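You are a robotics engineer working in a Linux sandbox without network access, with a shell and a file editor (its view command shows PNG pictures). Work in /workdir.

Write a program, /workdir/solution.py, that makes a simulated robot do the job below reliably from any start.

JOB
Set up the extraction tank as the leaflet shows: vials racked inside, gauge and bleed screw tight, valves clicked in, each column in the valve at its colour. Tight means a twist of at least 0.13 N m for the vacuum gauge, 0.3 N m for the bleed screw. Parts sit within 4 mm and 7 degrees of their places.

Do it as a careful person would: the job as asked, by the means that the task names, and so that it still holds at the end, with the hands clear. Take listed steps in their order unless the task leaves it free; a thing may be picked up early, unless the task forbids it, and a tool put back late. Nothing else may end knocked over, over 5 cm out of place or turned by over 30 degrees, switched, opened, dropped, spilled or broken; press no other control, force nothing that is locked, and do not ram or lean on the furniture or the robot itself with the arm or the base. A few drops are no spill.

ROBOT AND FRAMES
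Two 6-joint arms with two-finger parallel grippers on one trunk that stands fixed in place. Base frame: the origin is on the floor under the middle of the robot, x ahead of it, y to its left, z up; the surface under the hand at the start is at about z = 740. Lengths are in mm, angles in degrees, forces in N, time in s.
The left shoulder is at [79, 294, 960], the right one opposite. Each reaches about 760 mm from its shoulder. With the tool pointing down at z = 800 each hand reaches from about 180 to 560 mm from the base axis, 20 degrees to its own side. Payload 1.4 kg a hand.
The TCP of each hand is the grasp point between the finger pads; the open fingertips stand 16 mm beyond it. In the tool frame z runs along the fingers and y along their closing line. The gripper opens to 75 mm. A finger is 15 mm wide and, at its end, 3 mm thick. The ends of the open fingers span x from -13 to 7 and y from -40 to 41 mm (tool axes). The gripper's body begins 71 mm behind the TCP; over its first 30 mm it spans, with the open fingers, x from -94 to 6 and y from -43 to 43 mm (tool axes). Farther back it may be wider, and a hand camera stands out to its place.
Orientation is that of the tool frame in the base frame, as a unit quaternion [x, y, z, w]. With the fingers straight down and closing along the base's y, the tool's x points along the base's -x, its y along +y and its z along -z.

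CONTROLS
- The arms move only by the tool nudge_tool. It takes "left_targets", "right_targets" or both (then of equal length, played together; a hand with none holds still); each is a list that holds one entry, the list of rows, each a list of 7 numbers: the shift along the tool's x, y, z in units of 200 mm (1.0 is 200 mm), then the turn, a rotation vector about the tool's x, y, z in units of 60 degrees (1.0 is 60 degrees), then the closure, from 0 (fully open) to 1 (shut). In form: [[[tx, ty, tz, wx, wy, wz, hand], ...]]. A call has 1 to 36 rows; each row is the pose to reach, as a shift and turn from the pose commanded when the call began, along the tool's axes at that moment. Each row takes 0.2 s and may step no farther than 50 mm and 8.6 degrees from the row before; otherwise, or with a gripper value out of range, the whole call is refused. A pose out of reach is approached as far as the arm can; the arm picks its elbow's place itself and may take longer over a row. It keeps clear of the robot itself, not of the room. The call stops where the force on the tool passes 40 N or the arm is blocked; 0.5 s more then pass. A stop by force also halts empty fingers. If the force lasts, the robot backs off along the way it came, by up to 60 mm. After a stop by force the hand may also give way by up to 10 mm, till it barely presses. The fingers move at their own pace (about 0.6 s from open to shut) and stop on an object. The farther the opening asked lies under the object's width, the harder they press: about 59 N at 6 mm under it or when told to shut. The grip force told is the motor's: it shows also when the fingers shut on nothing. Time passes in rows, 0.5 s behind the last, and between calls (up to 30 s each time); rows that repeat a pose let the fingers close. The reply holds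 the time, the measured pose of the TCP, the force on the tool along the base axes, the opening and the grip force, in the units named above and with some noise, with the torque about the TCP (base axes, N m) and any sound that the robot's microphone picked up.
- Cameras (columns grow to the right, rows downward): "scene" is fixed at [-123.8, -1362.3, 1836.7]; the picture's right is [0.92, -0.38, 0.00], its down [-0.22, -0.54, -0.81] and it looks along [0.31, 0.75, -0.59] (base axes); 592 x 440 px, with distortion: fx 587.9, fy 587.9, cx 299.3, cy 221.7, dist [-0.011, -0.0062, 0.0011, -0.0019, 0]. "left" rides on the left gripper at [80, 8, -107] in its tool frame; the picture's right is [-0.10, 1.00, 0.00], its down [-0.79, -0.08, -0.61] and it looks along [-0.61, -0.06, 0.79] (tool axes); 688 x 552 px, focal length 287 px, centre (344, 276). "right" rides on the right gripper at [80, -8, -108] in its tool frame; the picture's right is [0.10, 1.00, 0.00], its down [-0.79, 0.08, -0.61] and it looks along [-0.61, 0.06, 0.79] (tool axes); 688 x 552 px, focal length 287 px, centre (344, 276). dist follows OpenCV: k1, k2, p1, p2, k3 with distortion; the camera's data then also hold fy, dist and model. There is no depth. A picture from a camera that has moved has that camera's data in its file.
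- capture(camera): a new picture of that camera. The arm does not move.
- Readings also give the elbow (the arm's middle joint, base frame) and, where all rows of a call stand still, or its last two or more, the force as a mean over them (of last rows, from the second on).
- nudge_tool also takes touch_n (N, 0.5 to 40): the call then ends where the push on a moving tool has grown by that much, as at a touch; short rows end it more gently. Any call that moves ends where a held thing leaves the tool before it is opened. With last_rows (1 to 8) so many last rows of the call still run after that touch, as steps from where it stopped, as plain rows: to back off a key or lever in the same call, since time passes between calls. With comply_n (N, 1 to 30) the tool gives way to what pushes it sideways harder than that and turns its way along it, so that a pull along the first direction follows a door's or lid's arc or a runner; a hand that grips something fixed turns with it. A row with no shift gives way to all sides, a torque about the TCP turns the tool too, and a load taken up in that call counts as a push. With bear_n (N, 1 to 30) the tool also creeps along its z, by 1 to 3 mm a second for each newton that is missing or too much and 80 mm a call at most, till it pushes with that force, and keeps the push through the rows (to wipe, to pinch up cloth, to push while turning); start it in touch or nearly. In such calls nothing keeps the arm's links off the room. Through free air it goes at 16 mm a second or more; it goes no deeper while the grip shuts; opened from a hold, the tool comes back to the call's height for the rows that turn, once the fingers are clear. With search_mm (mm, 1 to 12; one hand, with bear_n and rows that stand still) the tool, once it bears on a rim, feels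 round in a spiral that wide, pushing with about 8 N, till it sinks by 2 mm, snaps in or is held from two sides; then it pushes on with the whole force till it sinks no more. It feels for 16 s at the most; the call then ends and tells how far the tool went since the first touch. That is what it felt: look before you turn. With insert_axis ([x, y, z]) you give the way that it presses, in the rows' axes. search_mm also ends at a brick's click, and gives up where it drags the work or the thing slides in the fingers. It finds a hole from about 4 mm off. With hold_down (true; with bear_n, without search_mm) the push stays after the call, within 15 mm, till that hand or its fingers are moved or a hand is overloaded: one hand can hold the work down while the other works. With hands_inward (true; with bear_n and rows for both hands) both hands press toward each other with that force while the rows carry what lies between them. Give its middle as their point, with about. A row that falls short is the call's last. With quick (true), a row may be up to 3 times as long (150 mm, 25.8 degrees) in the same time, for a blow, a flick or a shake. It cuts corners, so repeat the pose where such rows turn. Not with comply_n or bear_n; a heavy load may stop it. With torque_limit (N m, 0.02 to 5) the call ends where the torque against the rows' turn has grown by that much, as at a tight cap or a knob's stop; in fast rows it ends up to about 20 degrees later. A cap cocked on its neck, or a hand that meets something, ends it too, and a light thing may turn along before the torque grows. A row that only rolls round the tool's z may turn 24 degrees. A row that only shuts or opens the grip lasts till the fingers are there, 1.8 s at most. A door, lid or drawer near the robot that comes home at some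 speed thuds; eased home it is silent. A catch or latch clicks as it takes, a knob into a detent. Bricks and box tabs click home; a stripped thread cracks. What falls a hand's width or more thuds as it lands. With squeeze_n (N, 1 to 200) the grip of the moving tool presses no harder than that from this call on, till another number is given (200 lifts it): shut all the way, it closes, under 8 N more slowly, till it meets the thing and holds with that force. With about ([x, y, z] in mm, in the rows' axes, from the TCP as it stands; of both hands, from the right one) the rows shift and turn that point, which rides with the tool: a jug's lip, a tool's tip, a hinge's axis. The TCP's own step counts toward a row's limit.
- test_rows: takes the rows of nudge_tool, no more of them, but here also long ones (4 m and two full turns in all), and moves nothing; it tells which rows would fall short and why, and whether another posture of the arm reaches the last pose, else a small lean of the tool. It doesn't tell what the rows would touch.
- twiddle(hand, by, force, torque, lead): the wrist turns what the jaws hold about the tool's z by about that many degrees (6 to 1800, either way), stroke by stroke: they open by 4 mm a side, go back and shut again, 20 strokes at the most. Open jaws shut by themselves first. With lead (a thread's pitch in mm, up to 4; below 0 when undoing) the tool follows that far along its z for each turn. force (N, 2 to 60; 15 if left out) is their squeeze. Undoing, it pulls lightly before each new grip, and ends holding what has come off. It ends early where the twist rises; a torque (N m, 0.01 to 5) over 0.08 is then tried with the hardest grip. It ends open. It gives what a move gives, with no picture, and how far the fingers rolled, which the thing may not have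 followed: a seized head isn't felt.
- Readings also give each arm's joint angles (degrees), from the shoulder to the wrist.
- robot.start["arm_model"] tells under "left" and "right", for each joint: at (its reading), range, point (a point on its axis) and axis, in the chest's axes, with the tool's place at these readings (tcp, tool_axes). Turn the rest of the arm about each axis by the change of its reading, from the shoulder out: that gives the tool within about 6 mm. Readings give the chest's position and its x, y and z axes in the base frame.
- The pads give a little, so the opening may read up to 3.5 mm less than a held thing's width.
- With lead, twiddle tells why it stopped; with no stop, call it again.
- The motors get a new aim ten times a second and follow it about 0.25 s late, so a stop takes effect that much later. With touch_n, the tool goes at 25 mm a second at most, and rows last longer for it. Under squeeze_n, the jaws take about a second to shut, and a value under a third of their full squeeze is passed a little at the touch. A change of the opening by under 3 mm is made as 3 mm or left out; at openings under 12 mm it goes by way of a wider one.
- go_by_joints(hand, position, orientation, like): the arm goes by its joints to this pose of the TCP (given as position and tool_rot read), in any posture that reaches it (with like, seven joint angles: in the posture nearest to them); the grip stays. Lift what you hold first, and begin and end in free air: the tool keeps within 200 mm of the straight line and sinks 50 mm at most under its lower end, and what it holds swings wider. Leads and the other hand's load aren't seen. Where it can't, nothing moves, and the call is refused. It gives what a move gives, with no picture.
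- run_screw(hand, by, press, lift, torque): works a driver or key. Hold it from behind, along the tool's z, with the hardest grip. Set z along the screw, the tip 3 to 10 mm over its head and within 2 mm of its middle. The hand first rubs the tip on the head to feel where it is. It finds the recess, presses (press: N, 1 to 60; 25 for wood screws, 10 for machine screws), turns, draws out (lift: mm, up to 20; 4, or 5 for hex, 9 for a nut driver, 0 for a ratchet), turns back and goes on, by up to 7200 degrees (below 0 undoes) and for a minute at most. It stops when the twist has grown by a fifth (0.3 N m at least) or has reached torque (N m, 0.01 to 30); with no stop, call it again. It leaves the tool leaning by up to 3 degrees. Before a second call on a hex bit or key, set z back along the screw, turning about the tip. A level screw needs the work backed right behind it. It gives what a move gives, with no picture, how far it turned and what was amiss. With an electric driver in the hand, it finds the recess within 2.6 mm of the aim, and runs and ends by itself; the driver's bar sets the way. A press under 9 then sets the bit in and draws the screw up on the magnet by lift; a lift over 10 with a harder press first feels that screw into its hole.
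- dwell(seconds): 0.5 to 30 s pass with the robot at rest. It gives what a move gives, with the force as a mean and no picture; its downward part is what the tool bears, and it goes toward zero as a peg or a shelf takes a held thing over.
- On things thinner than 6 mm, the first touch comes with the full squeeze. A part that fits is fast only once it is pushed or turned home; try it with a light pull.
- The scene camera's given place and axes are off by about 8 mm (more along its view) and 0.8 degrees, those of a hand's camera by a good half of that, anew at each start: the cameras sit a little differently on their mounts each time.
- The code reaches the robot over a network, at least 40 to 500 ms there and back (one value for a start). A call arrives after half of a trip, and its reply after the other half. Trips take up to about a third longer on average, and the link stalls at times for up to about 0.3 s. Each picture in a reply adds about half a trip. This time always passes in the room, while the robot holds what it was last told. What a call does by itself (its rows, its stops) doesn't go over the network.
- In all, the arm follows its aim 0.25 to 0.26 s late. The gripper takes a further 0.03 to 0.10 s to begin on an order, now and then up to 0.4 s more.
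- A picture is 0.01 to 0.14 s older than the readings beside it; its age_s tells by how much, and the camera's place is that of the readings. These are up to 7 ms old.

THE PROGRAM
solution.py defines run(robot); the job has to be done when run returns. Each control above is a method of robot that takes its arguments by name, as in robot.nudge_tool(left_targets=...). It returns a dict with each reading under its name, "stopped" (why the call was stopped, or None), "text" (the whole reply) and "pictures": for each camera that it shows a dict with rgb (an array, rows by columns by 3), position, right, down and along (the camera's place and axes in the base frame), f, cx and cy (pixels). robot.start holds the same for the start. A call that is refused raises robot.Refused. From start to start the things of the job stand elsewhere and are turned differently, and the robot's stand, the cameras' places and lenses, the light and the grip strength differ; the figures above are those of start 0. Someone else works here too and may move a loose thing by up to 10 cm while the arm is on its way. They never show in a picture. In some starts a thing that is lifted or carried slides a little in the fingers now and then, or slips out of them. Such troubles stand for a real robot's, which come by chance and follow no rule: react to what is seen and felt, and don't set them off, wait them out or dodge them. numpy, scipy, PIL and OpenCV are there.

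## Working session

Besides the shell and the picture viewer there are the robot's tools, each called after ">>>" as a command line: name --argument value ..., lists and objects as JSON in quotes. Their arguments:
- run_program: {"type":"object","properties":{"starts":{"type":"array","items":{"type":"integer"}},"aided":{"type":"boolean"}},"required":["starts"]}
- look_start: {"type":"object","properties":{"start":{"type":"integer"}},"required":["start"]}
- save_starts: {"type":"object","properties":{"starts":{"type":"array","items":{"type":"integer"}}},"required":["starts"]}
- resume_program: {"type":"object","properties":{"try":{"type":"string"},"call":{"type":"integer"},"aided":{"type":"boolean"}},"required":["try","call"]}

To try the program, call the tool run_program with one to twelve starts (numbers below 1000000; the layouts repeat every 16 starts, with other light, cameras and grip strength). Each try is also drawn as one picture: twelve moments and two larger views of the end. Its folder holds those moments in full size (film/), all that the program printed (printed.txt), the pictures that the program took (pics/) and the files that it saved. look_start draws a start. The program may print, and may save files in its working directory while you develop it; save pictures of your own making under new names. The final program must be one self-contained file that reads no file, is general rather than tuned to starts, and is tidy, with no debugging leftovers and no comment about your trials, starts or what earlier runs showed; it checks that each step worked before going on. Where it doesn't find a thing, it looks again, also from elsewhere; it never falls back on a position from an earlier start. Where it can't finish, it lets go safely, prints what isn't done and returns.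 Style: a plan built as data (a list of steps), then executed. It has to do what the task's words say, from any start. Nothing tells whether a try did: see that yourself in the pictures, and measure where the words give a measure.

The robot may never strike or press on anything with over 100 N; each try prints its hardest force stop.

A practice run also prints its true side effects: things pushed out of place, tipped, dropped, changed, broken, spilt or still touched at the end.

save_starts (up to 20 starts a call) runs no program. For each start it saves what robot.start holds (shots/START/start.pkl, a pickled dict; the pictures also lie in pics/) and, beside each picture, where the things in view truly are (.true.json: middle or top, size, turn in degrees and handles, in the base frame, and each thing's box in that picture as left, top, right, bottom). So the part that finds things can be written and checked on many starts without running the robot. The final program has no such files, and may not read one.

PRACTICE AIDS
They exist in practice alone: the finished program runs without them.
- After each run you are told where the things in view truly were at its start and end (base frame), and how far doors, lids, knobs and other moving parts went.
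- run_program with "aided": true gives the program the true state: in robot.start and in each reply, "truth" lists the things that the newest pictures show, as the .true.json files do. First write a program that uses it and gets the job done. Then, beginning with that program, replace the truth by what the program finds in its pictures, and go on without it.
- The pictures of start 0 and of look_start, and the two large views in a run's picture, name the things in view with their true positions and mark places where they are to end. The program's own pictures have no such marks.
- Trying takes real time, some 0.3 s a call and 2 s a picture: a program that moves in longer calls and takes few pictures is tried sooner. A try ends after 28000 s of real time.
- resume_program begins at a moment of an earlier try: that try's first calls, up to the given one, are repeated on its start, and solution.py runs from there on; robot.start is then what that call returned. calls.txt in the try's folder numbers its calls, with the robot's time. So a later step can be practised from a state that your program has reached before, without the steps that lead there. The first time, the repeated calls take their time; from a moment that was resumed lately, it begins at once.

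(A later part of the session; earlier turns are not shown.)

```bash
cd /workdir; cat src/g_grips.py; cat src/e_room.py
```

```text
# ---------------------------------------------------------------- choosing grips

Grip = namedtuple("Grip", "frame width cost")     # the tool's frame within the thing's
Stance = namedtuple("Stance", "cost frame opening")

HOVER = 14.0                                      # how far over its seat's mouth a thing is held for a last look
TIPS, PADS = (1, 0, 11.5), (-1, 0, 7)             # points between the fingers that a thing's axis may pass through
BULGES = [(-90, 0, -71), (80, 0, -107)]           # the back of the gripper, and the camera
ROUND_GRIPS = {"vial": [59, 45], "valve": [25.5], "gauge": [25], "screw": [20.5], **dict.fromkeys(COLOURS, [60, 45, 32])}
PITCHES = [-135, -120, -105, -90, -75, -60, -45, -38, -30, -15, 0, 15, 30, 45, 55, 65, 75, 82, 90, 105, 120, 135, 142]
LONG_GRIPS = {"rack": (48, 28.0, PADS), "lid": (20.5, 30.2, TIPS)}


@lru_cache(maxsize=None)
def grips(kind):
    """The ways to hold a kind of thing."""
    shape, found = SHAPES[kind], []
    if kind in LONG_GRIPS:
        height, width, pinch = LONG_GRIPS[kind]
        return [Grip(tool([x, 0, height], yaw, pitch) @ frame(np.negative(pinch)), width, abs(x) / 12 + abs(pitch) / 25)
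                for x in (-34, -17, 0, 17, 34) for yaw in (0, 180) for pitch in (-15, 0, 12, 24)]
    for rank, height in enumerate(ROUND_GRIPS[kind]):
        width = 2 * max(radius for _, _, radius, low, high in shape.rods if low <= height <= high)
        for pitch in PITCHES + [-165, -150, 150, 165, 180] * (kind in THREADS):
            for pinch in (PADS, TIPS):
                T = tool([0, 0, height], 0, pitch) @ frame(np.negative(pinch))
                snag = -gripper(round(width), 1).distance(apply(inverse(T), shape.cloud)).min()
                end_on = kind == "valve" and -60 < pitch < -20           # the camera would look down its axis
                if snag < 2.6:
                    found.append(Grip(T, width, abs(pitch - 15) / 70 + (pinch is TIPS) + 0.3 * rank + 2.5 * (snag > 1) + 3 * end_on))
    if kind == "valve":                           # end to end, for one that lies where no finger fits beside it
        lying = frame(shape.centre, turn([0, -np.pi / 2, 0]))
        found += [Grip(lying @ tool([0, 0, 0], yaw, pitch) @ frame(np.negative(TIPS)), 2 * shape.half[2], 3 + abs(pitch) / 40)
                  for yaw in (-90, 90) for pitch in (-30, -15, 0, 15, 30, 45)]
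    return found


def tilt_of(T):
    """By how many degrees a tool frame is off pointing straight down."""
    return np.degrees(np.arccos(np.clip(-T[2, 2], -1, 1)))


def lift_of(thing):
    return max(0.0, thing.sunk_to - thing.pose()[2, 3]) + 28


def alike(thing, T):
    """Frames in which a thing would look the same as in a given one."""
    if thing.big:
        return [T]
    axis, height = T[:3, 2], ROUND_GRIPS[thing.kind][0]
    if abs(axis[2]) > 0.985:
        R = np.diag([1.0, np.sign(axis[2]), np.sign(axis[2])])
        return [frame(T[:3, 3] + height * (axis - R[:, 2]), spin(angle) @ R) for angle in range(0, 360, 15)]
    level = unit(cross(UP, axis))
    R = np.c_[cross(level, axis), level, axis]
    return [frame(T[:3, 3], R @ spin(angle)) for angle in (0, 180, 13, -13, 167, 193, 25, -25, 155, 205)]


# Ways to straddle a thing: cost, room at each finger, a shift across and along it, a turn and a lean.
STRADDLES = [(0, 7, 0, 0, 0, 0), (1.2, 4.5, 0, 0, 0, 0), (2.2, 2.5, 0, 0, 0, 0)]
SKEW_STRADDLES = sorted(STRADDLES + [(2.4 + 0.5 * abs(across) + 0.2 * abs(along) + 0.05 * abs(degrees), 4, across, along, degrees, 0)
                                     for across in (0, -2, 2, -4.5, 4.5, -7, 7) for along in (0, -4, 4) for degrees in (0, -20, 20)])
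LEANING_STRADDLES = STRADDLES + [(2.4 + 0.3 * abs(lean), 6, 0, 0, 0, lean) for lean in (-7, 7, -12, 12, -17, 17)]


class Stances:
    """Rates how a hand can come straight down to take up, or to put down, a thing that has a frame."""

    def __init__(self, room, thing, T, rise, taking, tight=0.0):
        self.room, self.hand, self.frames, self.rise = room, room.hand, alike(thing, T), rise
        self.tight = tight                        # the least clearance that will do
        self.care = 1 if taking else 2
        self.widest = 0 if thing.big else 2 * thing.shape.rods[:, 2].max()
        self.straddles = STRADDLES
        if taking and (thing.big or abs(T[2, 2]) < 0.3):
            self.straddles = LEANING_STRADDLES if thing.big else SKEW_STRADDLES
        self.reached, self.rated = {}, {}

    def awkwardness(self, T, q, leeway):
        tilt, bend = tilt_of(T), abs(np.degrees(q[4]) - 90)
        return (self.care * (max(0, tilt - 30) / 25 + max(0, tilt - 56) / 6) + 6 * abs(T[2, 1]) + 20 * max(0, abs(T[2, 1]) - 0.27)
                + 4 * (self.care - 1) * max(0, T[2, 0] - 0.35)
                + max(0, 14 - leeway) / 5 + bend / 100 + max(0, bend - 38) ** 2 / 200 + 0.25 * abs(q[5]))

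    def reachable(self, grip, near=None):
        """The tool frames in reach for a grip, each with what its posture costs."""
        if id(grip) not in self.reached:
            options = []
            for T in (T @ grip.frame for T in self.frames):
                in_the_open = T[2, 2] < 0.1 and apply(T, BULGES)[:, 2].min() > BENCH
                low = self.hand.solve(T, False) if in_the_open else None
                high = None if low is None else self.hand.solve(shifted(T, self.rise * UP), False)
                leeway = 0 if high is None else min(self.hand.leeway(low), self.hand.leeway(high))
                if leeway > 1:
                    options.append((self.awkwardness(T, low, leeway) + (0 if near is None else 2 * np.abs(high - near).max()), T))
            self.reached[id(grip)] = sorted(options, key=lambda option: option[0])
        return self.reached[id(grip)]

    def bound(self, grip):
        """What a grip costs here at least."""
        if id(grip) in self.rated:
            return self.rated[id(grip)].cost
        return self.reachable(grip)[0][0] if self.reachable(grip) else np.inf

    def best(self, grip, near=None):
        if id(grip) not in self.rated:
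            best = Stance(np.inf, None, None)
            for (cost, T), (extra, slack, across, along, degrees, lean) in product(self.reachable(grip, near), self.straddles):
                if cost + extra < best.cost:
                    opening, least = max(grip.width, self.widest - 1) + 2 * slack, 5.0
                    ahead = cross(UP, T[:3, 1])
                    S = twisted(T, np.r_[across * T[:3, 1] + along * ahead, np.radians(degrees * UP + lean * ahead)], apply(T, TIPS))
                    for z in (0, 10, 22, 36, self.rise):
                        if least > self.tight and z <= self.rise and cost + extra + 0.6 * (5 - least) < best.cost:
                            least = min(least, self.room.clearance(shifted(S, z * UP), opening))
                    total = cost + extra + 0.6 * (5 - least)
                    q = self.hand.solve(S) if least > self.tight and total < best.cost else None
                    if q is not None and self.room.arm_room(q, opening) > 2 * self.tight:
                        total += max(0, 30 - self.hand.trunk_room(q, opening)) / 7
                        best = min(best, Stance(total, S, opening), key=lambda stance: stance.cost)
            self.rated[id(grip)] = best
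        return self.rated[id(grip)]


def nowhere(places):
    return np.zeros(len(places), bool)


class Planner:
    """Chooses the hand and the grip for a transfer, and a stop on the way where one grip won't do."""

    def __init__(self, belief, thing, tight=0.0):
        self.belief, self.thing, self.tight = belief, thing, tight
        self.rooms = [Room(belief, hand, [thing], alone=True) for hand in belief.hands.values()]
        self.others = [other for other in belief.known() if other is not thing and other.root() not in belief.hands.values()]
        self.source = [Stances(room, thing, thing.pose(), lift_of(thing), True, tight) for room in self.rooms]

    def at(self, seat):
        return [Stances(room, self.thing, seat_frame(seat), seat.depth + HOVER, False, self.tight) for room in self.rooms]

    def options(self, ends):
        """Each grip of each hand with its own cost, and what it costs at least at one end of a transfer; the cheapest first."""
        options = [(grip.cost + 3 * self.thing.failed.count((end.hand.name, id(grip))), end.bound(grip), side, grip)
                   for side, end in enumerate(ends) for grip in grips(self.thing.kind)]
        return sorted(options, key=lambda option: option[0] + option[1])

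    def transfer(self, ends, others, limit=np.inf):
        """The least cost under a limit of a transfer between two places, and its hand and grip."""
        choice = None
        for own, bound, side, grip in self.options(ends):
            if own + bound >= limit:
                break
            here, there = ends[side], others[side]
            if own + bound + there.bound(grip) < limit and own + here.best(grip).cost + there.bound(grip) < limit:
                cost = own + here.best(grip).cost + there.best(grip).cost
                if cost < limit:
                    limit, choice = cost, (here.hand, grip)
        return limit, choice

    def open_spots(self, keep_off):
        """Handy places on the bench with room around them."""
        (front, right), (back, left) = self.belief.area
        spots = np.array([[x, y, BENCH + 7] for x in np.arange(front + 22, back - 20, 12) for y in np.arange(right + 15, left - 10, 12)])
        free = np.min([other.shape.distance(apply(inverse(other.pose()), spots)) for other in self.others], 0)
        reach = np.min([np.linalg.norm(spots[:, :2] - room.hand.chain.points[0, :2], axis=1) for room in self.rooms], 0)
        merit = (np.minimum(free, 70) + 0.4 * np.minimum(spots[:, 0] - front, 60) - 0.15 * np.abs(reach - 330)
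                 - 0.05 * np.linalg.norm(spots - self.thing.middle(), axis=1))
        merit[(free < 26) | keep_off(spots[:, :2])] = -np.inf
        for _ in range(8):
            if np.isfinite(merit.max()):
                spot = spots[merit.argmax()]
                merit[np.linalg.norm(spots - spot, axis=1) < 110] = -np.inf
                yield spot

    def stops(self, keep_off, tilts):
        """Places to put the thing down, each with a surcharge: on the bench, and in empty holes."""
        thing, seats = self.thing, []
        stands = int(thing.kind in THREADS and thing.pose()[2, 2] > -0.7)
        poses = [(0, 0)] * stands + list(product(range(0, 360, 45), tilts[stands:]))
        for spot, (yaw, tilt) in product(self.open_spots(keep_off), poses):
            R = Rotation.from_euler("ZY", (yaw, tilt), degrees=True).as_matrix()
            place = np.r_[(spot - R @ thing.shape.centre)[:2], BENCH - (thing.shape.extremes @ R[2]).min()]
            rolls_off = (1 + 2 * (thing.kind == "vial")) * abs(R[1, 2]) * max(0, 1.5 - (spot[0] - self.belief.area[0, 0]) / 80)
            extra = 2 * (thing.kind == "vial") + rolls_off + abs(wrap(tilt, 90)) / 4 + 6 * stands * (tilt > 0)
            seats.append((extra + norm(place - thing.middle()) / 150, Seat(None, frame(place, R), 10)))
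        for holder in (other for other in self.others if other.kind == HOLDER_OF.get(thing.kind)):
            floor, mouth = HOLDERS[holder.kind]
            for x in STORES:
                top = apply(holder.pose(), [[x, 0, mouth + 10]])
                if all(other.shape.distance(apply(inverse(other.pose()), top))[0] > 12
                       for other in self.others + [thing] if other is not holder):
                    seats.append((2.0, Seat(holder, frame([x, 0, floor]), mouth - floor, 5)))
        return sorted(seats, key=lambda pair: pair[0])

    def plan(self, seat, keep_off=nowhere, aside=False):
        """The cost, the hand, the grip and the seat of the next transfer, if there is one; with aside, of one to a stop."""
        goal = seat and self.at(seat)
        best, choice = (np.inf, None) if aside else self.transfer(self.source, goal)
        first = seat
        if best > 11 and not self.thing.big:
            best -= 4
            for extra, stop in self.stops(keep_off, (90, 105, 120) if self.thing.pose()[2, 2] < -0.7 else (90,)):
                between = self.at(stop)
                least = min(sum(self.options(goal)[0][:2]), 40) if goal else 0
                cost, leg = self.transfer(self.source, between, best - extra - least)
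                if leg:
                    onward, second = self.transfer(goal, between, best - extra - cost) if goal else (0, True)
                    onward = onward if second else 40
                    if extra + cost + onward < best - 0.3:
                        best, choice, first = extra + cost + onward, leg, stop
        return choice and (best, *choice, first)

# ---------------------------------------------------------------- keeping clear

AMPLE = 20.0                                      # more clearance than this is of no interest
WRIST_MOTOR = [0, 25, 50, 72]                     # how far the middle of it stands out along the fifth axis
LIFT = np.radians([0, -6, 0, 3, 0, 0])            # a change of posture that raises the hand
ROAM = np.radians([9, 6, 12, 14, 12, 18])         # how far a detour strays at each bend


class Room:
    """What one hand, and what it carries, has to keep clear of."""

    def __init__(self, belief, hand, without=(), alone=False):
        self.hand, self.area = hand, belief.area
        self.floor = min([BENCH] + [apply(thing.pose(), thing.shape.extremes)[:, 2].min() for thing in without])
        solids = [(thing.shape, thing.pose()) for thing in belief.known() if thing not in without and thing.root() is not hand]
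        solids.append((TRUNK, np.eye(4)))
        self.solids = [(shape, inverse(T)) for shape, T in solids]
        self.boxes = np.array([np.sort(apply(T, shape.extremes), 0)[[0, -1]] for shape, T in solids])
        other = belief.other(hand)
        T, joints, axes = other.state()
        links = [spaced(a, b, 40) for a, b in zip(joints[1:4], joints[2:5])] + [joints[4] + 20 * other.side * axes[4]]
        self.balls = np.vstack(links + [apply(T, [[-44, 0, -150], [-50, -25, -80], [-50, 25, -80], [0, 0, -25], [50, 0, -115]])])
        if alone:
            self.balls = self.balls[:0]

    def distance(self, points, margins=0.0):
        """The least distance of some points from the surroundings, less their margins."""
        margins, points = np.broadcast_to(margins, len(points)), np.ascontiguousarray(points.T)
        low, high, height = points.min(1), points.max(1), points[2] - self.floor
        least = min(AMPLE, (height - margins).min() + 2)
        if self.area is None:
            least = min(least, height.min() - 120)
        else:
            # Whatever stands around the job's own parts is taken to rise steeply.
            (_, right), (back, left) = self.area
            beyond = np.maximum(points[0] - back, np.maximum(points[1] - left, right - points[1])) - 20
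            least = min(least, (np.maximum((height - 2.4 * beyond) / 2.6, height - 240) - margins)[beyond > 0].min(initial=AMPLE))
        apart = np.linalg.norm(np.maximum(np.maximum(self.boxes[:, 0] - high, low - self.boxes[:, 1]), 0), axis=1) - margins.max()
        for k in np.argsort(apart):
            if apart[k] > max(least, 0):
                break
            shape, into = self.solids[k]
            local = into[:3, :3] @ points + into[:3, 3:]
            near = (np.abs(local - shape.centre[:, None]) < (shape.half + max(least, 0) + margins.max())[:, None]).all(0)
            if near.any():
                least = min(least, (shape.distance(local[:, near].T) - margins[near]).min())
        for ball in self.balls[np.linalg.norm(self.balls - np.clip(self.balls, low, high), axis=1) < 65 + AMPLE]:
            least = min(least, np.linalg.norm(points - ball[:, None], axis=0).min() - 65)
        return least

    def clearance(self, T, opening):
        """Of the hand at a frame; the farther from the fingertips, the more room is asked for."""
        cloud = gripper(round(opening), self.hand.side).cloud
        return self.distance(apply(T, cloud), 0.045 * (np.linalg.norm(cloud, axis=1) + 10))

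    def arm_room(self, q, opening):
        """Of the forearm and the wrist at a posture, and of the hand from the robot's body."""
        T, joints, axes = self.hand.forward(q)
        wrist = apply(T, self.hand.chain.wrist)
        motor = wrist + np.outer(WRIST_MOTOR, self.hand.side * axes[4])
        links = np.vstack([spaced(joints[2], joints[3], 30), spaced(joints[3], wrist, 20), motor])
        return min(self.distance(links, 46.0), self.hand.trunk_room(q, opening) - 11)

    def passage(self, q, opening):
        """Of the hand, its forearm and its load at a posture."""
        T = self.hand.forward(q)[0]
        least = min(self.clearance(T, opening), self.arm_room(q, opening))
        held = self.hand.held
        return least if held is None else min(least, self.distance(apply(T @ held.local, held.shape.cloud)))

    def course(self, postures, mm=14.0):
        """Postures a short way apart along straight joint moves."""
        out = []
        for a, b in zip(postures, postures[1:]):
            way, degrees = gap(self.hand.chain.forward(a)[0], self.hand.chain.forward(b)[0])
            count = int(max(way, 2.2 * degrees, 3 * np.degrees(np.abs(b - a).max())) / mm) + 1
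            out += [a + (b - a) * (k + 1) / count for k in range(count)]
        return out

    def route(self, start, goal, opening, least_lift=0):
        """Postures to pass on a clear way between two others: with the arm raised as far as is needed, or else by a detour."""
        hand, random = self.hand, np.random.default_rng(least_lift)
        ends = [(hand.chain.forward(q)[0][:3, 3], self.passage(q, opening)) for q in (start, goal)]

        def is_clear(postures, wanted):
            course = self.course(postures)
            return all(hand.leeway(q) > 0 for q in postures if q is not start and q is not goal) and all(
                self.passage(q, opening) > min(wanted, *(least - 1.5 + wanted / 100 * norm(hand.chain.forward(q)[0][:3, 3] - p)
                                                         for p, least in ends))
                for q in (course[k] for k in random.permutation(len(course))))

        for lifts in sorted(product(range(least_lift, 5), repeat=2), key=sum):
            vias = [q + lift * LIFT for q, lift in zip((start, goal), lifts) if lift]
            if is_clear([start, *vias, goal], 15):
                return [*vias, goal]
        trees = [[start]], [[goal]]
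        for k in range(1500):
            wanted, tree, facing = max(15 - k / 50, 4), trees[k % 2], trees[1 - k % 2]
            branch = tree[random.integers(len(tree)) if k % 4 < 2 else 0]
            q = branch[-1] + random.uniform(0.1, 1.2) * (random.uniform(0, 4) * LIFT + random.normal(size=6) * ROAM)
            if is_clear([branch[-1], q], wanted):
                tree.append(branch + [q])
                nearest = min(facing, key=lambda other: norm(other[-1] - q) + 0.2 * len(other))
                if is_clear([q, nearest[-1]], wanted):
                    return (tree[-1] + nearest[::-1])[::1 - 2 * (k % 2)][1:]
        raise Trouble("there is no clear way for the %s hand" % hand.name)


# ---------------------------------------------------------------- moving the hands

class Arms:
    """Moves the hands by what is believed of them."""

    def __init__(self, body, belief):
        self.body, self.belief = body, belief

    def sync(self):
        self.belief.advance(self.body.readings())

    def follow(self, hand, path, wrenches=None, **options):
        done = self.body.follow({hand.name: path}, wrenches and {hand.name: wrenches}, **options)
        self.sync()
        return done

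    def open(self, hand, mm, **options):
        hand.drive.closure = float(np.clip(1 - mm / FULL_OPENING, 0, 1))
        self.body.send({hand.name: [hand.drive.aim] * 3}, **options)
        self.sync()

    def check_hold(self, hand):
        if hand.held is not None and not hand.holds():
            raise Trouble("the %s has slipped out" % hand.held.name)

    def travel(self, hand, goal, opening=None):
        """Goes to a posture by a clear way; by a higher one if it is stopped."""
        if opening is not None:
            hand.drive.closure = 1 - opening / FULL_OPENING
        self.sync()
        for least_lift in range(3):
            room = Room(self.belief, hand)
            course = np.array([hand.q] + room.course([hand.q] + room.route(hand.q, goal, max(hand.opening, opening or 0), least_lift)))
            count = int(0.55 * len(course)) + 2
            along = (1 - np.cos(np.linspace(0, np.pi, count + 1)[1:])) / 2 * (len(course) - 1)
            done = self.follow(hand, list(np.array([np.interp(along, np.arange(len(course)), joint) for joint in course.T]).T))
            self.check_hold(hand)
            if done:
                return
        raise Trouble("the %s arm was stopped on its way" % hand.name)

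    def rise(self, hand, mm):
        """Lifts a hand straight up, as far as it gets."""
        start = hand.pose()
        path = [hand.solve(shifted(start, z * UP)) for z in np.linspace(0, mm, int(abs(mm) / 9) + 2)[1:]]
        path = [q for q in path if q is not None]
        if path:
            self.follow(hand, path)

    def relax(self, hand):
        self.follow(hand, [hand.q] * 2, slop=0)

    def rest_posture(self, hand):
        return hand.solve(tool([270, 440 * hand.side, 1000], 30 * hand.side, 10))

    def park(self, hand):
        self.sync()
        if np.abs(hand.q - self.rest_posture(hand)).max() > 0.15:
            self.travel(hand, self.rest_posture(hand))

    def straight(self, hand, goal, mm=12.0, start=None):
        """Postures along a straight line to a frame."""
        start = hand.pose() if start is None else start
        way, degrees = gap(start, goal)
        count = int(max(way, 2.5 * degrees) / mm) + 1
        path = [hand.solve(blend(start, goal, (k + 1) / count)) for k in range(count)]
        if path[-1] is None:
            raise Trouble("the %s hand can't reach that far" % hand.name)
        return [q for q in path if q is not None]
```

```bash
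cd /workdir; cat dev/head.py; cat dev/lg.sh; grep "STEP\|PRINT\|NOT \|REFUSED\|RELOC\|MOVED\|leant\|COMB\|FLIPPED\|CAME\|SLID\|PHANTOM\|BUG" runs/015_start35/log.txt | cut -c1-200 | head -60
```

```text
# ======== development only
import pickle, time, sys, traceback, re
np.set_printoptions(precision=1,suppress=True,linewidth=190)
LOG=open('log.txt','w'); REC=[None]; LOOKS=[]; TRUTH=[]; STATES=[]
def say(*a): print('%4d %5.0f'%(len(REC[0].calls),REC[0].clock) if REC[0] else '',*a,file=LOG,flush=True)
class Recorder:
    """keeps every call and reply, so that a run can be replayed offline"""
    def __init__(s,robot): s.r=robot; s.start=robot.start; s.Refused=robot.Refused; s.calls=[]; s.npic=0; s.clock=0; REC[0]=s
    def __getattr__(s,name):
        def call(**k):
            if s.clock>min(LIMIT,T0[0]+STEP_LIMIT): raise Overtime()
            try: r=getattr(s.r,name)(**k)
            except s.r.Refused as e: s.calls.append((name,k,str(e))); say('REFUSED',name,e); raise
            small=r
            if r.get('pictures'): small={**r,'pictures':{n:{**p,'rgb':s.npic} for n,p in r['pictures'].items()}}
            s.calls.append((name,k,small)); s.npic+=name=='capture'; s.clock=r.get('clock',s.clock)
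            if r.get('truth'): TRUTH[:]=r['truth']
            if name not in('capture','test_rows'):
                t=' | '.join(l for l in r['text'].split('\n') if l.strip() and not l.startswith(('stops so','hardest')) and ('reach' in l or not re.match(r'(clock|left|right|chest)[ _:]',l)))
                if t or r['stopped']: say('     <%s>'%name,r['stopped'] or '',t[:400])
            return r
        return call
    def save(s):
        pickle.dump((dict(s.start),s.calls),open('calls.pkl','wb')); pickle.dump(LOOKS,open('looks.pkl','wb')); pickle.dump(STATES,open('states.pkl','wb'))
def dump(belief):
    return dict(things=[(t.kind,None if t.local is None else t.pose(),t.sunk_to,t.lost) for t in belief.things if t.shape],area=belief.area,
                hands={n:(h.errors,h.camera.local) for n,h in belief.hands.items()})
def state(job):
    B=job.belief; idx=lambda t:None if t is None else t.name if isinstance(t,Hand) else B.things.index(t)
    return dict(call=len(REC[0].calls),things=[(t.kind,t.local,idx(t.parent),t.lost,t.sunk_to,t.fast,t.goal and tuple(t.goal._replace(host=idx(t.goal.host)))) for t in B.things],area=B.area,cov=B.cov.astype(np.float32),
                hands={n:dict(errors=h.errors,grey=h.grey,held=idx(h.held),gripped=h.gripped,drive={k:np.copy(v) for k,v in vars(h.drive).items() if k not in('chain','name')}) for n,h in B.hands.items()})
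def restore(job,S):
    B=job.belief; get=lambda i:None if i is None else B.hands[i] if isinstance(i,str) else B.things[i]
    for t,(k,local,parent,lost,sunk,fast,goal) in zip(B.things,S['things']): t.local,t.parent,t.lost,t.sunk_to,t.fast,t.goal=local,get(parent),lost,sunk,fast,goal and Seat(get(goal[0]),*goal[1:])
    B.area,B.cov=S['area'],S['cov'].astype(float)
    for n,h in B.hands.items():
        d=S['hands'][n]; h.errors,h.grey,h.held,h.gripped=d['errors'],d['grey'],get(d['held']),d['gripped']
        for k,v in d['drive'].items(): setattr(h.drive,k,v if v.ndim else v.item())
        h.q,h.opening=h.drive.q,h.drive.opening
def true(name):
    return [(t['centre'],t['yaw'],t['tilt']) for t in TRUTH if name in t['name']]
def which(robot):
    S={0:-123.8,1:343.5,2:180.3,3:-171.7,4:141.2,5:171.1,6:-85.6,7:166.2,8:221.7,9:230.7,10:51.,11:19.2,12:-40.2,13:57.6,14:71.9,15:260.1}
    return min(S,key=lambda k:abs(S[k]-robot.start['pictures']['scene']['position'][0]))
def trace(cls,name,after=None,before=None):
    if not hasattr(cls,name): return
    f=getattr(cls,name)
    def g(self,*a,**k):
        b=before(self,*a,**k) if before else None
        r=f(self,*a,**k)
        if after:
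            t=after(self,r,b,*a,**k)
            if t: say(*t)
        return r
    setattr(cls,name,g)
def rel(t,seat):
    return t.pose()[:3,3]-seat_frame(seat)[:3,3], 'lean %.1f'%offset_from(t,seat)[2]
def posed(T): return '(%d %d %d y%.0f p%.0f)'%(*T[:3,3],heading(T[:3,1])-90,np.degrees(np.arctan2(T[:3,2]@cross(T[:3,1],UP),-T[2,2])))
def alpha(g): return np.degrees(np.arctan2(g.frame[0,2],-g.frame[2,2]))
def _look(s,r,b,hand,*a,**k):
    LOOKS.append(dict(call=len(REC[0].calls),eye=hand.camera.pose(),things=[(t.kind,t.pose(),r.get(t)) for t in s.belief.known()]))
    held=[h.held for h in s.belief.hands.values() if h.held]
    o=['  look',hand.name[0],' '.join('%s%.2f'%(t.kind[:3],v) for t,v in r.items() if v<.6 or t in held)]
    if held and b is not None: o+=['shift',held[0].local[:3,3]-b[:3,3],'%.1fdeg'%gap(held[0].local,b)[1]]
    return o
trace(Eyes,'look',_look,lambda s,hand,*a,**k:next((h.held.local for h in s.belief.hands.values() if h.held),None))
trace(Eyes,'side_look',lambda s,r,b,h,p:['  side look',b,'->',off(h),'lean %.1f'%offset_from(h.held,SEAT[0])[2]],lambda s,h,p:off(h))
trace(Eyes,'relocate',lambda s,r,b,t,*a,**k:['  RELOCATED' if t.lost or b is None or norm(b-t.middle())>4 else '  stays',t.kind,b,'->',t.middle(),'axis',t.pose()[:3,2],'LOST'*bool(t.lost),t.parent and t.parent.kind],lambda s,t,*a,**k:(say('  relocate',t.kind),None if t.local is None else t.middle())[1])
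trace(Eyes,'slide',lambda s,r,b,v,t:r and ['  SLID',t.kind,len(v),r[1]])
trace(Eyes,'bears_out',lambda s,r,b,t,v:['  found' if r else '  PHANTOM',t.kind,t.middle()])
trace(Eyes,'comb',None,lambda s,t,*a:say('  COMB',t.kind))
_shown=is_shown
def is_shown(t,sights,*a):
    r=_shown(t,sights,*a)
    if not r: say('  not shown',t.kind,t.middle(),[round(sh[t],2) for sh in sights if t in sh])
    return r
trace(Planner,'plan',lambda s,r,b,seat,*a,**k:[' plan',s.thing.kind,s.thing.middle(),'axis',s.thing.pose()[:3,2]]+([r[1].name,'a%.0f w%.0f'%(alpha(r[2]),r[2].width),apply(r[2].frame,PADS),'cost %.1f'%r[0],'' if r[3] is seat else 'STOP %s %s'%(seat_frame(r[3])[:3,3],r[3].host and r[3].host.kind)] if r else ['NO PLAN'])+['TIGHT'*(s.tight<0),'%.1fs'%(time.process_time()-b)],lambda *a,**k:time.process_time())
trace(Hands,'upright_grip',lambda s,r,b,t,*a:[' upright',t.kind,r[0].name,'a%.0f'%alpha(r[1]),apply(r[1].frame,PADS)])
trace(Hands,'straddle',lambda s,r,b,h,t,g,*a,**k:['  straddle',posed(r.frame),'err',(h.pose()-r.frame)[:3,3],'open %.0f'%r.opening] if r else ['  MOVED',t.kind])
trace(Hands,'grasp',lambda s,r,b,h,t,g,*a,**k:r and ['  grasp %.1f/%.1f %.0fN'%(h.opening,g.width,h.drive.grip_force)])
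trace(Hands,'carry',lambda s,r,b,h,seat,*a,**k:['  carry',posed(h.pose()),'open %.1f'%h.opening,*rel(h.held,seat)])
SEAT=[None]
trace(Hands,'carry',None,lambda s,h,seat:SEAT.__setitem__(0,seat))
trace(Hands,'grasp',lambda s,r,b,h,t,g:r and t.kind=='valve' and t.goal and abs(h.source.frame[2,2])>.9 and ['  axis before',h.source.frame[:3,2]*57])
trace(Hands,'click',None,lambda s,h,t,g,seat:SEAT.__setitem__(0,seat))
def off(h):
    T=seat_frame(SEAT[0]); return h.held.pose()[:3,3]-T[:3,3]
trace(Hands,'lower',lambda s,r,b,h,g,*a,**k:['   lower',b,'->',off(h),'F',h.drive.force],lambda s,h,g,*a,**k:off(h))
trace(Hands,'bear',lambda s,r,b,h,f0,f1:f1 and h.held and ['    push %.0f'%f1,off(h),'F',h.drive.force,'lean %.1f'%offset_from(h.held,SEAT[0])[2]])
trace(Hands,'swing',lambda s,r,b,h,T,c,a0,a1,n=0,*a,**k:n and ['   swing %.0f..%.0f'%(a0,a1),r,'at %.0f'%np.degrees(angle_about(UP,T[:3,1],h.pose()[:3,1])),'ft %.2f'%h.drive.torque[2],'err',(h.pose()-turned(T,c,a1))[:3,3],'o %.1f %.0fN'%(h.opening,h.drive.grip_force)])
trace(Hands,'feels_bench',lambda s,r,b,h,x,y:['  bench at %.0f'%x,r])
trace(Hands,'has_entered',lambda s,r,b,h,seat,*a,**k:['  entered' if r else '  NOT ENTERED',*rel(h.held,seat),'fast'*bool(h.held.fast)])
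trace(Hands,'transfer',lambda s,r,b,h,t,g,seat:[' put' if r else ' NOT PUT',t.kind,*rel(t,seat)])
trace(Hands,'tighten',lambda s,r,b,t,seat:[' tightened',t.kind,*rel(t,seat)])
trace(Hands,'abandon',None,lambda s,h:say('  ABANDON',h.held.kind))
trace(Hands,'draw',lambda s,r,b,t,g,*a,**k:[' drawn',b,'->',t.pose()[:3,3],'goal',g[:3,3],'yaw %.1f'%heading(t.pose()[:3,0])],lambda s,t,*a,**k:t.pose()[:3,3])
trace(Eyes,'check_ends',lambda s,r,b,v,t:b@t.pose()[:3,2]<0 and ['  FLIPPED',t.kind,t.middle()],lambda s,v,t:t.pose()[:3,2])
trace(Eyes,'has_come_along',lambda s,r,b,*a:r and ['  CAME ALONG'])
trace(Hands,'sink',lambda s,r,b,h,*a:['   sink',b,'->',off(h),'F',h.drive.force],lambda s,h,*a:off(h))
LIMIT=3400; STEP_LIMIT=750; T0=[0]
class Overtime(BaseException): pass
def execute(robot,plan,S=None):
    robot=Recorder(robot); job=Job(robot); failed=0
    if S: restore(job,S)
    try:
        for step in plan:
            say('STEP',step[0]); T0[0]=robot.clock; STATES.append((step[0],state(job)))
            if not perform(job,*step):
                STATES.append(('failed',state(job))); print('FAILED',step[0]); failed+=1
                break
            if step[1] is Job.survey: pickle.dump(dump(job.belief),open('survey.pkl','wb')); say('lost',[t.kind for t in job.belief.things if t.lost])
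            robot.save()
        perform(job,'clear',Job.stand_clear)
        for t in job.belief.known():
            if t.parent is not None: say('final',t.kind,t.local[:3,3],t.local[:3,2]*57)
    except (Exception,Overtime): say(traceback.format_exc()); print(traceback.format_exc()[-300:])
    finally: robot.save(); _print('clock %.0f pics %d cpu %.0f'%(robot.clock,robot.npic,time.process_time()))
def run(robot): execute(robot,PLAN)
_print=print
def print(*a,**k):
    if 'file' not in k: say('PRINT',*a)
    if 'file' not in k and sys.exc_info()[0] not in(None,Trouble,Overtime): say('BUG',traceback.format_exc())
    _print(*a,**k)
#!/bin/bash
# lg.sh run first last : the log between two calls, without noise
awk -v a=$2 -v b=$3 '$1>=a && $1<=b' /workdir/runs/$1/log.txt | grep -v '<nudge_tool>  stops so far: [0-9]*$' | sed -E 's/ (str|tra)[0-9.]+//g; s/stopped in row ([0-9]+) \([a-z]+ hand\): the arm was blocked; the commanded pose is now the measured one/BLOCKED r\1/g; s/\| stops so far.*//; s/stops so far.*//; s/  +/ /g; s/\[ /[/g; s/^ *([0-9]+) [0-9]+/\1/' | grep -v "hardest press" | cut -c1-${4:-150}
   0     0 STEP finding the parts
  27    52 STEP drawing the tank within reach
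  27    52 STEP the rack in the tank
  35    97 PRINT Trying again, since there is no room for the hand at the rack.
  61   141 PRINT Trying again, since the fingers don't get round the rack.
  65   161 PRINT Trying again, since the left arm was stopped on its way.
  74   172 PRINT Trying again, since there is no room for the hand at the rack.
 101   219 PRINT Trying again, since the fingers don't get round the rack.
 115   236 PRINT Trying again, since the fingers don't get round the rack.
 129   259 PRINT Trying again, since the fingers don't get round the rack.
 132   266 PRINT Trying again, since the right arm was stopped on its way.
 140   287 PRINT Trying again, since there is no room for the hand at the rack.
 166   340 PRINT Trying again, since the fingers don't get round the rack.
 166   340 PRINT Trouble with the rack in the tank: the rack couldn't be brought to its place.
 169   345 PRINT Trying again, since the right arm was stopped on its way.
 172   348 PRINT Trying again, since the right arm was stopped on its way.
 175   351 PRINT Trying again, since the right arm was stopped on its way.
 191   372 PRINT Trying again, since the fingers don't get round the rack.
 198   380 PRINT Trying again, since the fingers don't get round the rack.
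 212   396 PRINT Trying again, since the fingers don't get round the rack.
 222   418 PRINT Trying again, since there is no room for the hand at the rack.
 240   440 PRINT Trying again, since there is no room for the hand at the rack.
 257   462 PRINT Trying again, since there is no room for the hand at the rack.
 282   501 PRINT Trying again, since the fingers don't get round the rack.
 282   501 PRINT Trouble with the rack in the tank: the rack couldn't be brought to its place.
 292   524 PRINT Trying again, since there is no room for the hand at the rack.
 317   565 PRINT Trying again, since the fingers don't get round the rack.
 333   588 PRINT Trying again, since the fingers don't get round the rack.
 347   609 PRINT Trying again, since the fingers don't get round the rack.
 357   631 PRINT Trying again, since there is no room for the hand at the rack.
 375   654 PRINT Trying again, since there is no room for the hand at the rack.
 397   682 PRINT Trying again, since there is no room for the hand at the rack.
 411   716 PRINT Trying again, since the right arm was stopped on its way.
 414   722 PRINT Trying again, since the right arm was stopped on its way.
 425   744 PRINT Trying again, since there is no room for the hand at the rack.
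 435   756 PRINT Trouble with the rack in the tank: the rack couldn't be brought to its place.
 435   756 PRINT FAILED the rack in the tank
```

```bash
cd /workdir; dev/lg.sh 015_start35 0 145 190 | head -90
```

```text
0 STEP finding the parts
27 lost []
27 STEP drawing the tank within reach
27 STEP the rack in the tank
27 plan rack [191. 5.7 774.3] axis [0. 0. 1.] NO PLAN 0.2s
27 plan rack [191. 5.7 774.3] axis [0. 0. 1.] left a-24 w28 [17. 0. 48.] cost 17.7 TIGHT 0.1s
28 <nudge_tool> left hand out of reach, approached as far as the arm can: row 15 (row 15: the arm would meet the robot's body; short by 3.0 mm and 4.0 degrees)
30 look l 
32 straddle (196 26 793 y-95 p24) err [0.3 0.4 -0.4] open 40
33 grasp 30.0/28.0 54N
35 look l rac0.70 shift [0.3 -0.3 0.2] 0.7deg
35 PRINT Trying again, since there is no room for the hand at the rack.
38 look l rac0.70 shift [0.2 -0.1 0.1] 0.3deg
39 carry (195 27 821 y-95 p24) open 30.0 [0.2 1.1 28.7] lean 0.2
41 lower [-0.4 0.4 5.9] -> [-0.5 0.2 -0.4] F [-0.1 0.9 4.1]
45 look l 
45 plan rack [191.1 6.5 774.1] axis [0. 0. 1.] NO PLAN 0.1s
45 plan rack [191.1 6.5 774.1] axis [0. 0. 1.] right a12 w28 [0. 0. 48.] cost 16.8 TIGHT 0.1s
47 <nudge_tool> right hand out of reach, approached as far as the arm can: row 30 (row 30: the arm would meet the robot's body; short by 7.0 mm and 1.0 degrees)
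49 look r 
50 <nudge_tool> right hand out of reach, approached as far as the arm can: row 2 (row 2: the arm would meet the robot's body; short by 4.0 mm and 0.0 degrees)
52 <nudge_tool> right hand out of reach, approached as far as the arm can: row 2 (row 2: the arm would meet the robot's body; short by 12.0 mm and 0.0 degrees)
54 <nudge_tool> right hand out of reach, approached as far as the arm can: row 3 (row 3: the arm would meet the robot's body; short by 9.0 mm and 0.0 degrees)
56 <nudge_tool> right hand out of reach, approached as far as the arm can: row 3 (row 3: the arm would meet the robot's body; short by 10.0 mm and 0.0 degrees)
58 <nudge_tool> right hand out of reach, approached as far as the arm can: row 5 (row 5: the arm would meet the robot's body; short by 10.0 mm and 0.0 degrees)
59 <nudge_tool> right hand out of reach, approached as far as the arm can: row 2 (row 2: the arm would meet the robot's body; short by 10.0 mm and 1.0 degrees)
60 <nudge_tool> right hand out of reach, approached as far as the arm can: row 4 (row 4: the arm would meet the robot's body; short by 7.0 mm and 0.0 degrees)
61 PRINT Trying again, since the fingers don't get round the rack.
61 plan rack [190.8 5.8 774. ] axis [0. 0. 1.] NO PLAN 0.1s
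61 plan rack [190.8 5.8 774. ] axis [0. 0. 1.] left a-24 w28 [0. 0. 48.] cost 17.4 TIGHT 0.1s
63 <nudge_tool> left hand out of reach, approached as far as the arm can: row 31 (row 31: the arm would meet the robot's body; short by 8.0 mm and 2.0 degrees)
64 <nudge_tool> left hand out of reach, approached as far as the arm can: row 16 (row 16: the arm would meet the robot's body; short by 5.0 mm and 1.0 degrees)
65 <nudge_tool> left hand out of reach, approached as far as the arm can: row 8 (row 8: the arm would meet the robot's body; short by 5.0 mm and 1.0 degrees)
65 PRINT Trying again, since the left arm was stopped on its way.
65 plan rack [190.8 5.8 774. ] axis [0. 0. 1.] NO PLAN 0.1s
65 plan rack [190.8 5.8 774. ] axis [0. 0. 1.] left a-24 w28 [34. 0. 48.] cost 18.9 TIGHT 0.2s
67 look l 
71 straddle (197 43 792 y-95 p24) err [-0.3 2.7 -2.2] open 40
72 grasp 30.0/28.0 54N
74 look l rac0.66 shift [-0.6 0. -0. ] 1.5deg
74 PRINT Trying again, since there is no room for the hand at the rack.
77 look l rac0.65 shift [2.1 -0.4 1.1] 2.0deg
78 carry (195 46 815 y-95 p27) open 30.0 [-1.9 -1.4 25.3] lean 0.5
80 lower [-0.9 0.8 5.6] -> [-0.6 1.6 1. ] F [-0.2 0.7 5.9]
84 look l 
84 plan rack [191.3 7.9 773.9] axis [0. 0. 1.] NO PLAN 0.1s
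84 plan rack [191.3 7.9 773.9] axis [0. 0. 1.] right a12 w28 [17. 0. 48.] cost 18.9 TIGHT 0.2s
86 <nudge_tool> right hand out of reach, approached as far as the arm can: row 30 (row 30: the arm would meet the robot's body; short by 5.0 mm and 1.0 degrees)
87 <nudge_tool> right hand out of reach, approached as far as the arm can: row 13 (row 13: the arm would meet the robot's body; short by 4.0 mm and 0.0 degrees)
89 look r val0.43
90 <nudge_tool> right hand out of reach, approached as far as the arm can: row 1 (row 1: the arm would meet the robot's body; short by 9.0 mm and 1.0 degrees)
92 <nudge_tool> right hand out of reach, approached as far as the arm can: row 3 (row 3: the arm would meet the robot's body; short by 13.0 mm and 1.0 degrees)
94 <nudge_tool> right hand out of reach, approached as far as the arm can: row 3 (row 3: the arm would meet the robot's body; short by 5.0 mm and 0.0 degrees)
96 <nudge_tool> right hand out of reach, approached as far as the arm can: row 3 (row 3: the arm would meet the robot's body; short by 4.0 mm and 0.0 degrees)
98 <nudge_tool> right hand out of reach, approached as far as the arm can: row 3 (row 3: the arm would meet the robot's body; short by 6.0 mm and 0.0 degrees)
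99 <nudge_tool> right hand out of reach, approached as far as the arm can: row 2 (row 2: the arm would meet the robot's body; short by 7.0 mm and 1.0 degrees)
100 <nudge_tool> right hand out of reach, approached as far as the arm can: row 3 (row 3: the arm would meet the robot's body; short by 9.0 mm and 0.0 degrees)
101 <nudge_tool> right hand out of reach, approached as far as the arm can: row 3 (row 3: the arm would meet the robot's body; short by 4.0 mm and 0.0 degrees)
101 PRINT Trying again, since the fingers don't get round the rack.
101 plan rack [191.4 7.7 774.1] axis [0. 0. 1.] NO PLAN 0.1s
101 plan rack [191.4 7.7 774.1] axis [0. 0. 1.] right a12 w28 [-17. 0. 48.] cost 17.9 TIGHT 0.2s
103 look r 
104 <nudge_tool> right hand out of reach, approached as far as the arm can: row 2 (row 2: the arm would meet the robot's body; short by 8.0 mm and 0.0 degrees)
106 <nudge_tool> right hand out of reach, approached as far as the arm can: row 4 (row 4: the arm would meet the robot's body; short by 10.0 mm and 0.0 degrees)
108 <nudge_tool> right hand out of reach, approached as far as the arm can: row 4 (row 4: the arm would meet the robot's body; short by 13.0 mm and 0.0 degrees)
110 <nudge_tool> right hand out of reach, approached as far as the arm can: row 4 (row 4: the arm would meet the robot's body; short by 7.0 mm and 0.0 degrees)
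112 <nudge_tool> right hand out of reach, approached as far as the arm can: row 5 (row 5: the arm would meet the robot's body; short by 9.0 mm and 0.0 degrees)
113 <nudge_tool> right hand out of reach, approached as far as the arm can: row 3 (row 3: the arm would meet the robot's body; short by 8.0 mm and 1.0 degrees)
114 <nudge_tool> right hand out of reach, approached as far as the arm can: row 5 (row 5: the arm would meet the robot's body; short by 9.0 mm and 0.0 degrees)
115 <nudge_tool> right hand out of reach, approached as far as the arm can: row 5 (row 5: the arm would meet the robot's body; short by 10.0 mm and 0.0 degrees)
115 PRINT Trying again, since the fingers don't get round the rack.
115 plan rack [191.4 7.2 774.4] axis [0. 0. 1.] NO PLAN 0.1s
115 plan rack [191.4 7.2 774.4] axis [0. 0. 1.] right a24 w28 [0. 0. 48.] cost 18.0 TIGHT 0.1s
117 look r 
118 <nudge_tool> right hand out of reach, approached as far as the arm can: row 3 (row 3: the arm would meet the robot's body; short by 6.0 mm and 0.0 degrees)
120 <nudge_tool> right hand out of reach, approached as far as the arm can: row 3 (row 3: the arm would meet the robot's body; short by 7.0 mm and 0.0 degrees)
122 <nudge_tool> right hand out of reach, approached as far as the arm can: row 4 (row 4: the arm would meet the robot's body; short by 13.0 mm and 0.0 degrees)
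124 <nudge_tool> right hand out of reach, approached as far as the arm can: row 4 (row 4: the arm would meet the robot's body; short by 8.0 mm and 1.0 degrees)
126 <nudge_tool> right hand out of reach, approached as far as the arm can: row 4 (row 4: the arm would meet the robot's body; short by 8.0 mm and 0.0 degrees)
127 <nudge_tool> right hand out of reach, approached as far as the arm can: row 3 (row 3: the arm would meet the robot's body; short by 12.0 mm and 0.0 degrees)
128 <nudge_tool> right hand out of reach, approached as far as the arm can: row 6 (row 6: the arm would meet the robot's body; short by 5.0 mm and 0.0 degrees)
129 <nudge_tool> right hand out of reach, approached as far as the arm can: row 6 (row 6: the arm would meet the robot's body; short by 8.0 mm and 0.0 degrees)
129 PRINT Trying again, since the fingers don't get round the rack.
129 plan rack [191.2 7.1 774.4] axis [0. 0. 1.] NO PLAN 0.1s
129 plan rack [191.2 7.1 774.4] axis [0. 0. 1.] right a24 w28 [17. 0. 48.] cost 19.3 TIGHT 0.2s
130 <nudge_tool> right hand out of reach, approached as far as the arm can: row 8 (row 8: the arm would meet the robot's body; short by 9.0 mm and 1.0 degrees)
131 <nudge_tool> right hand out of reach, approached as far as the arm can: row 7 (row 7: the arm would meet the robot's body; short by 5.0 mm and 0.0 degrees)
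132 <nudge_tool> right hand out of reach, approached as far as the arm can: row 9 (row 9: the arm would meet the robot's body; short by 13.0 mm and 1.0 degrees)
132 PRINT Trying again, since the right arm was stopped on its way.
132 plan rack [191.2 7.1 774.4] axis [0. 0. 1.] NO PLAN 0.1s
```

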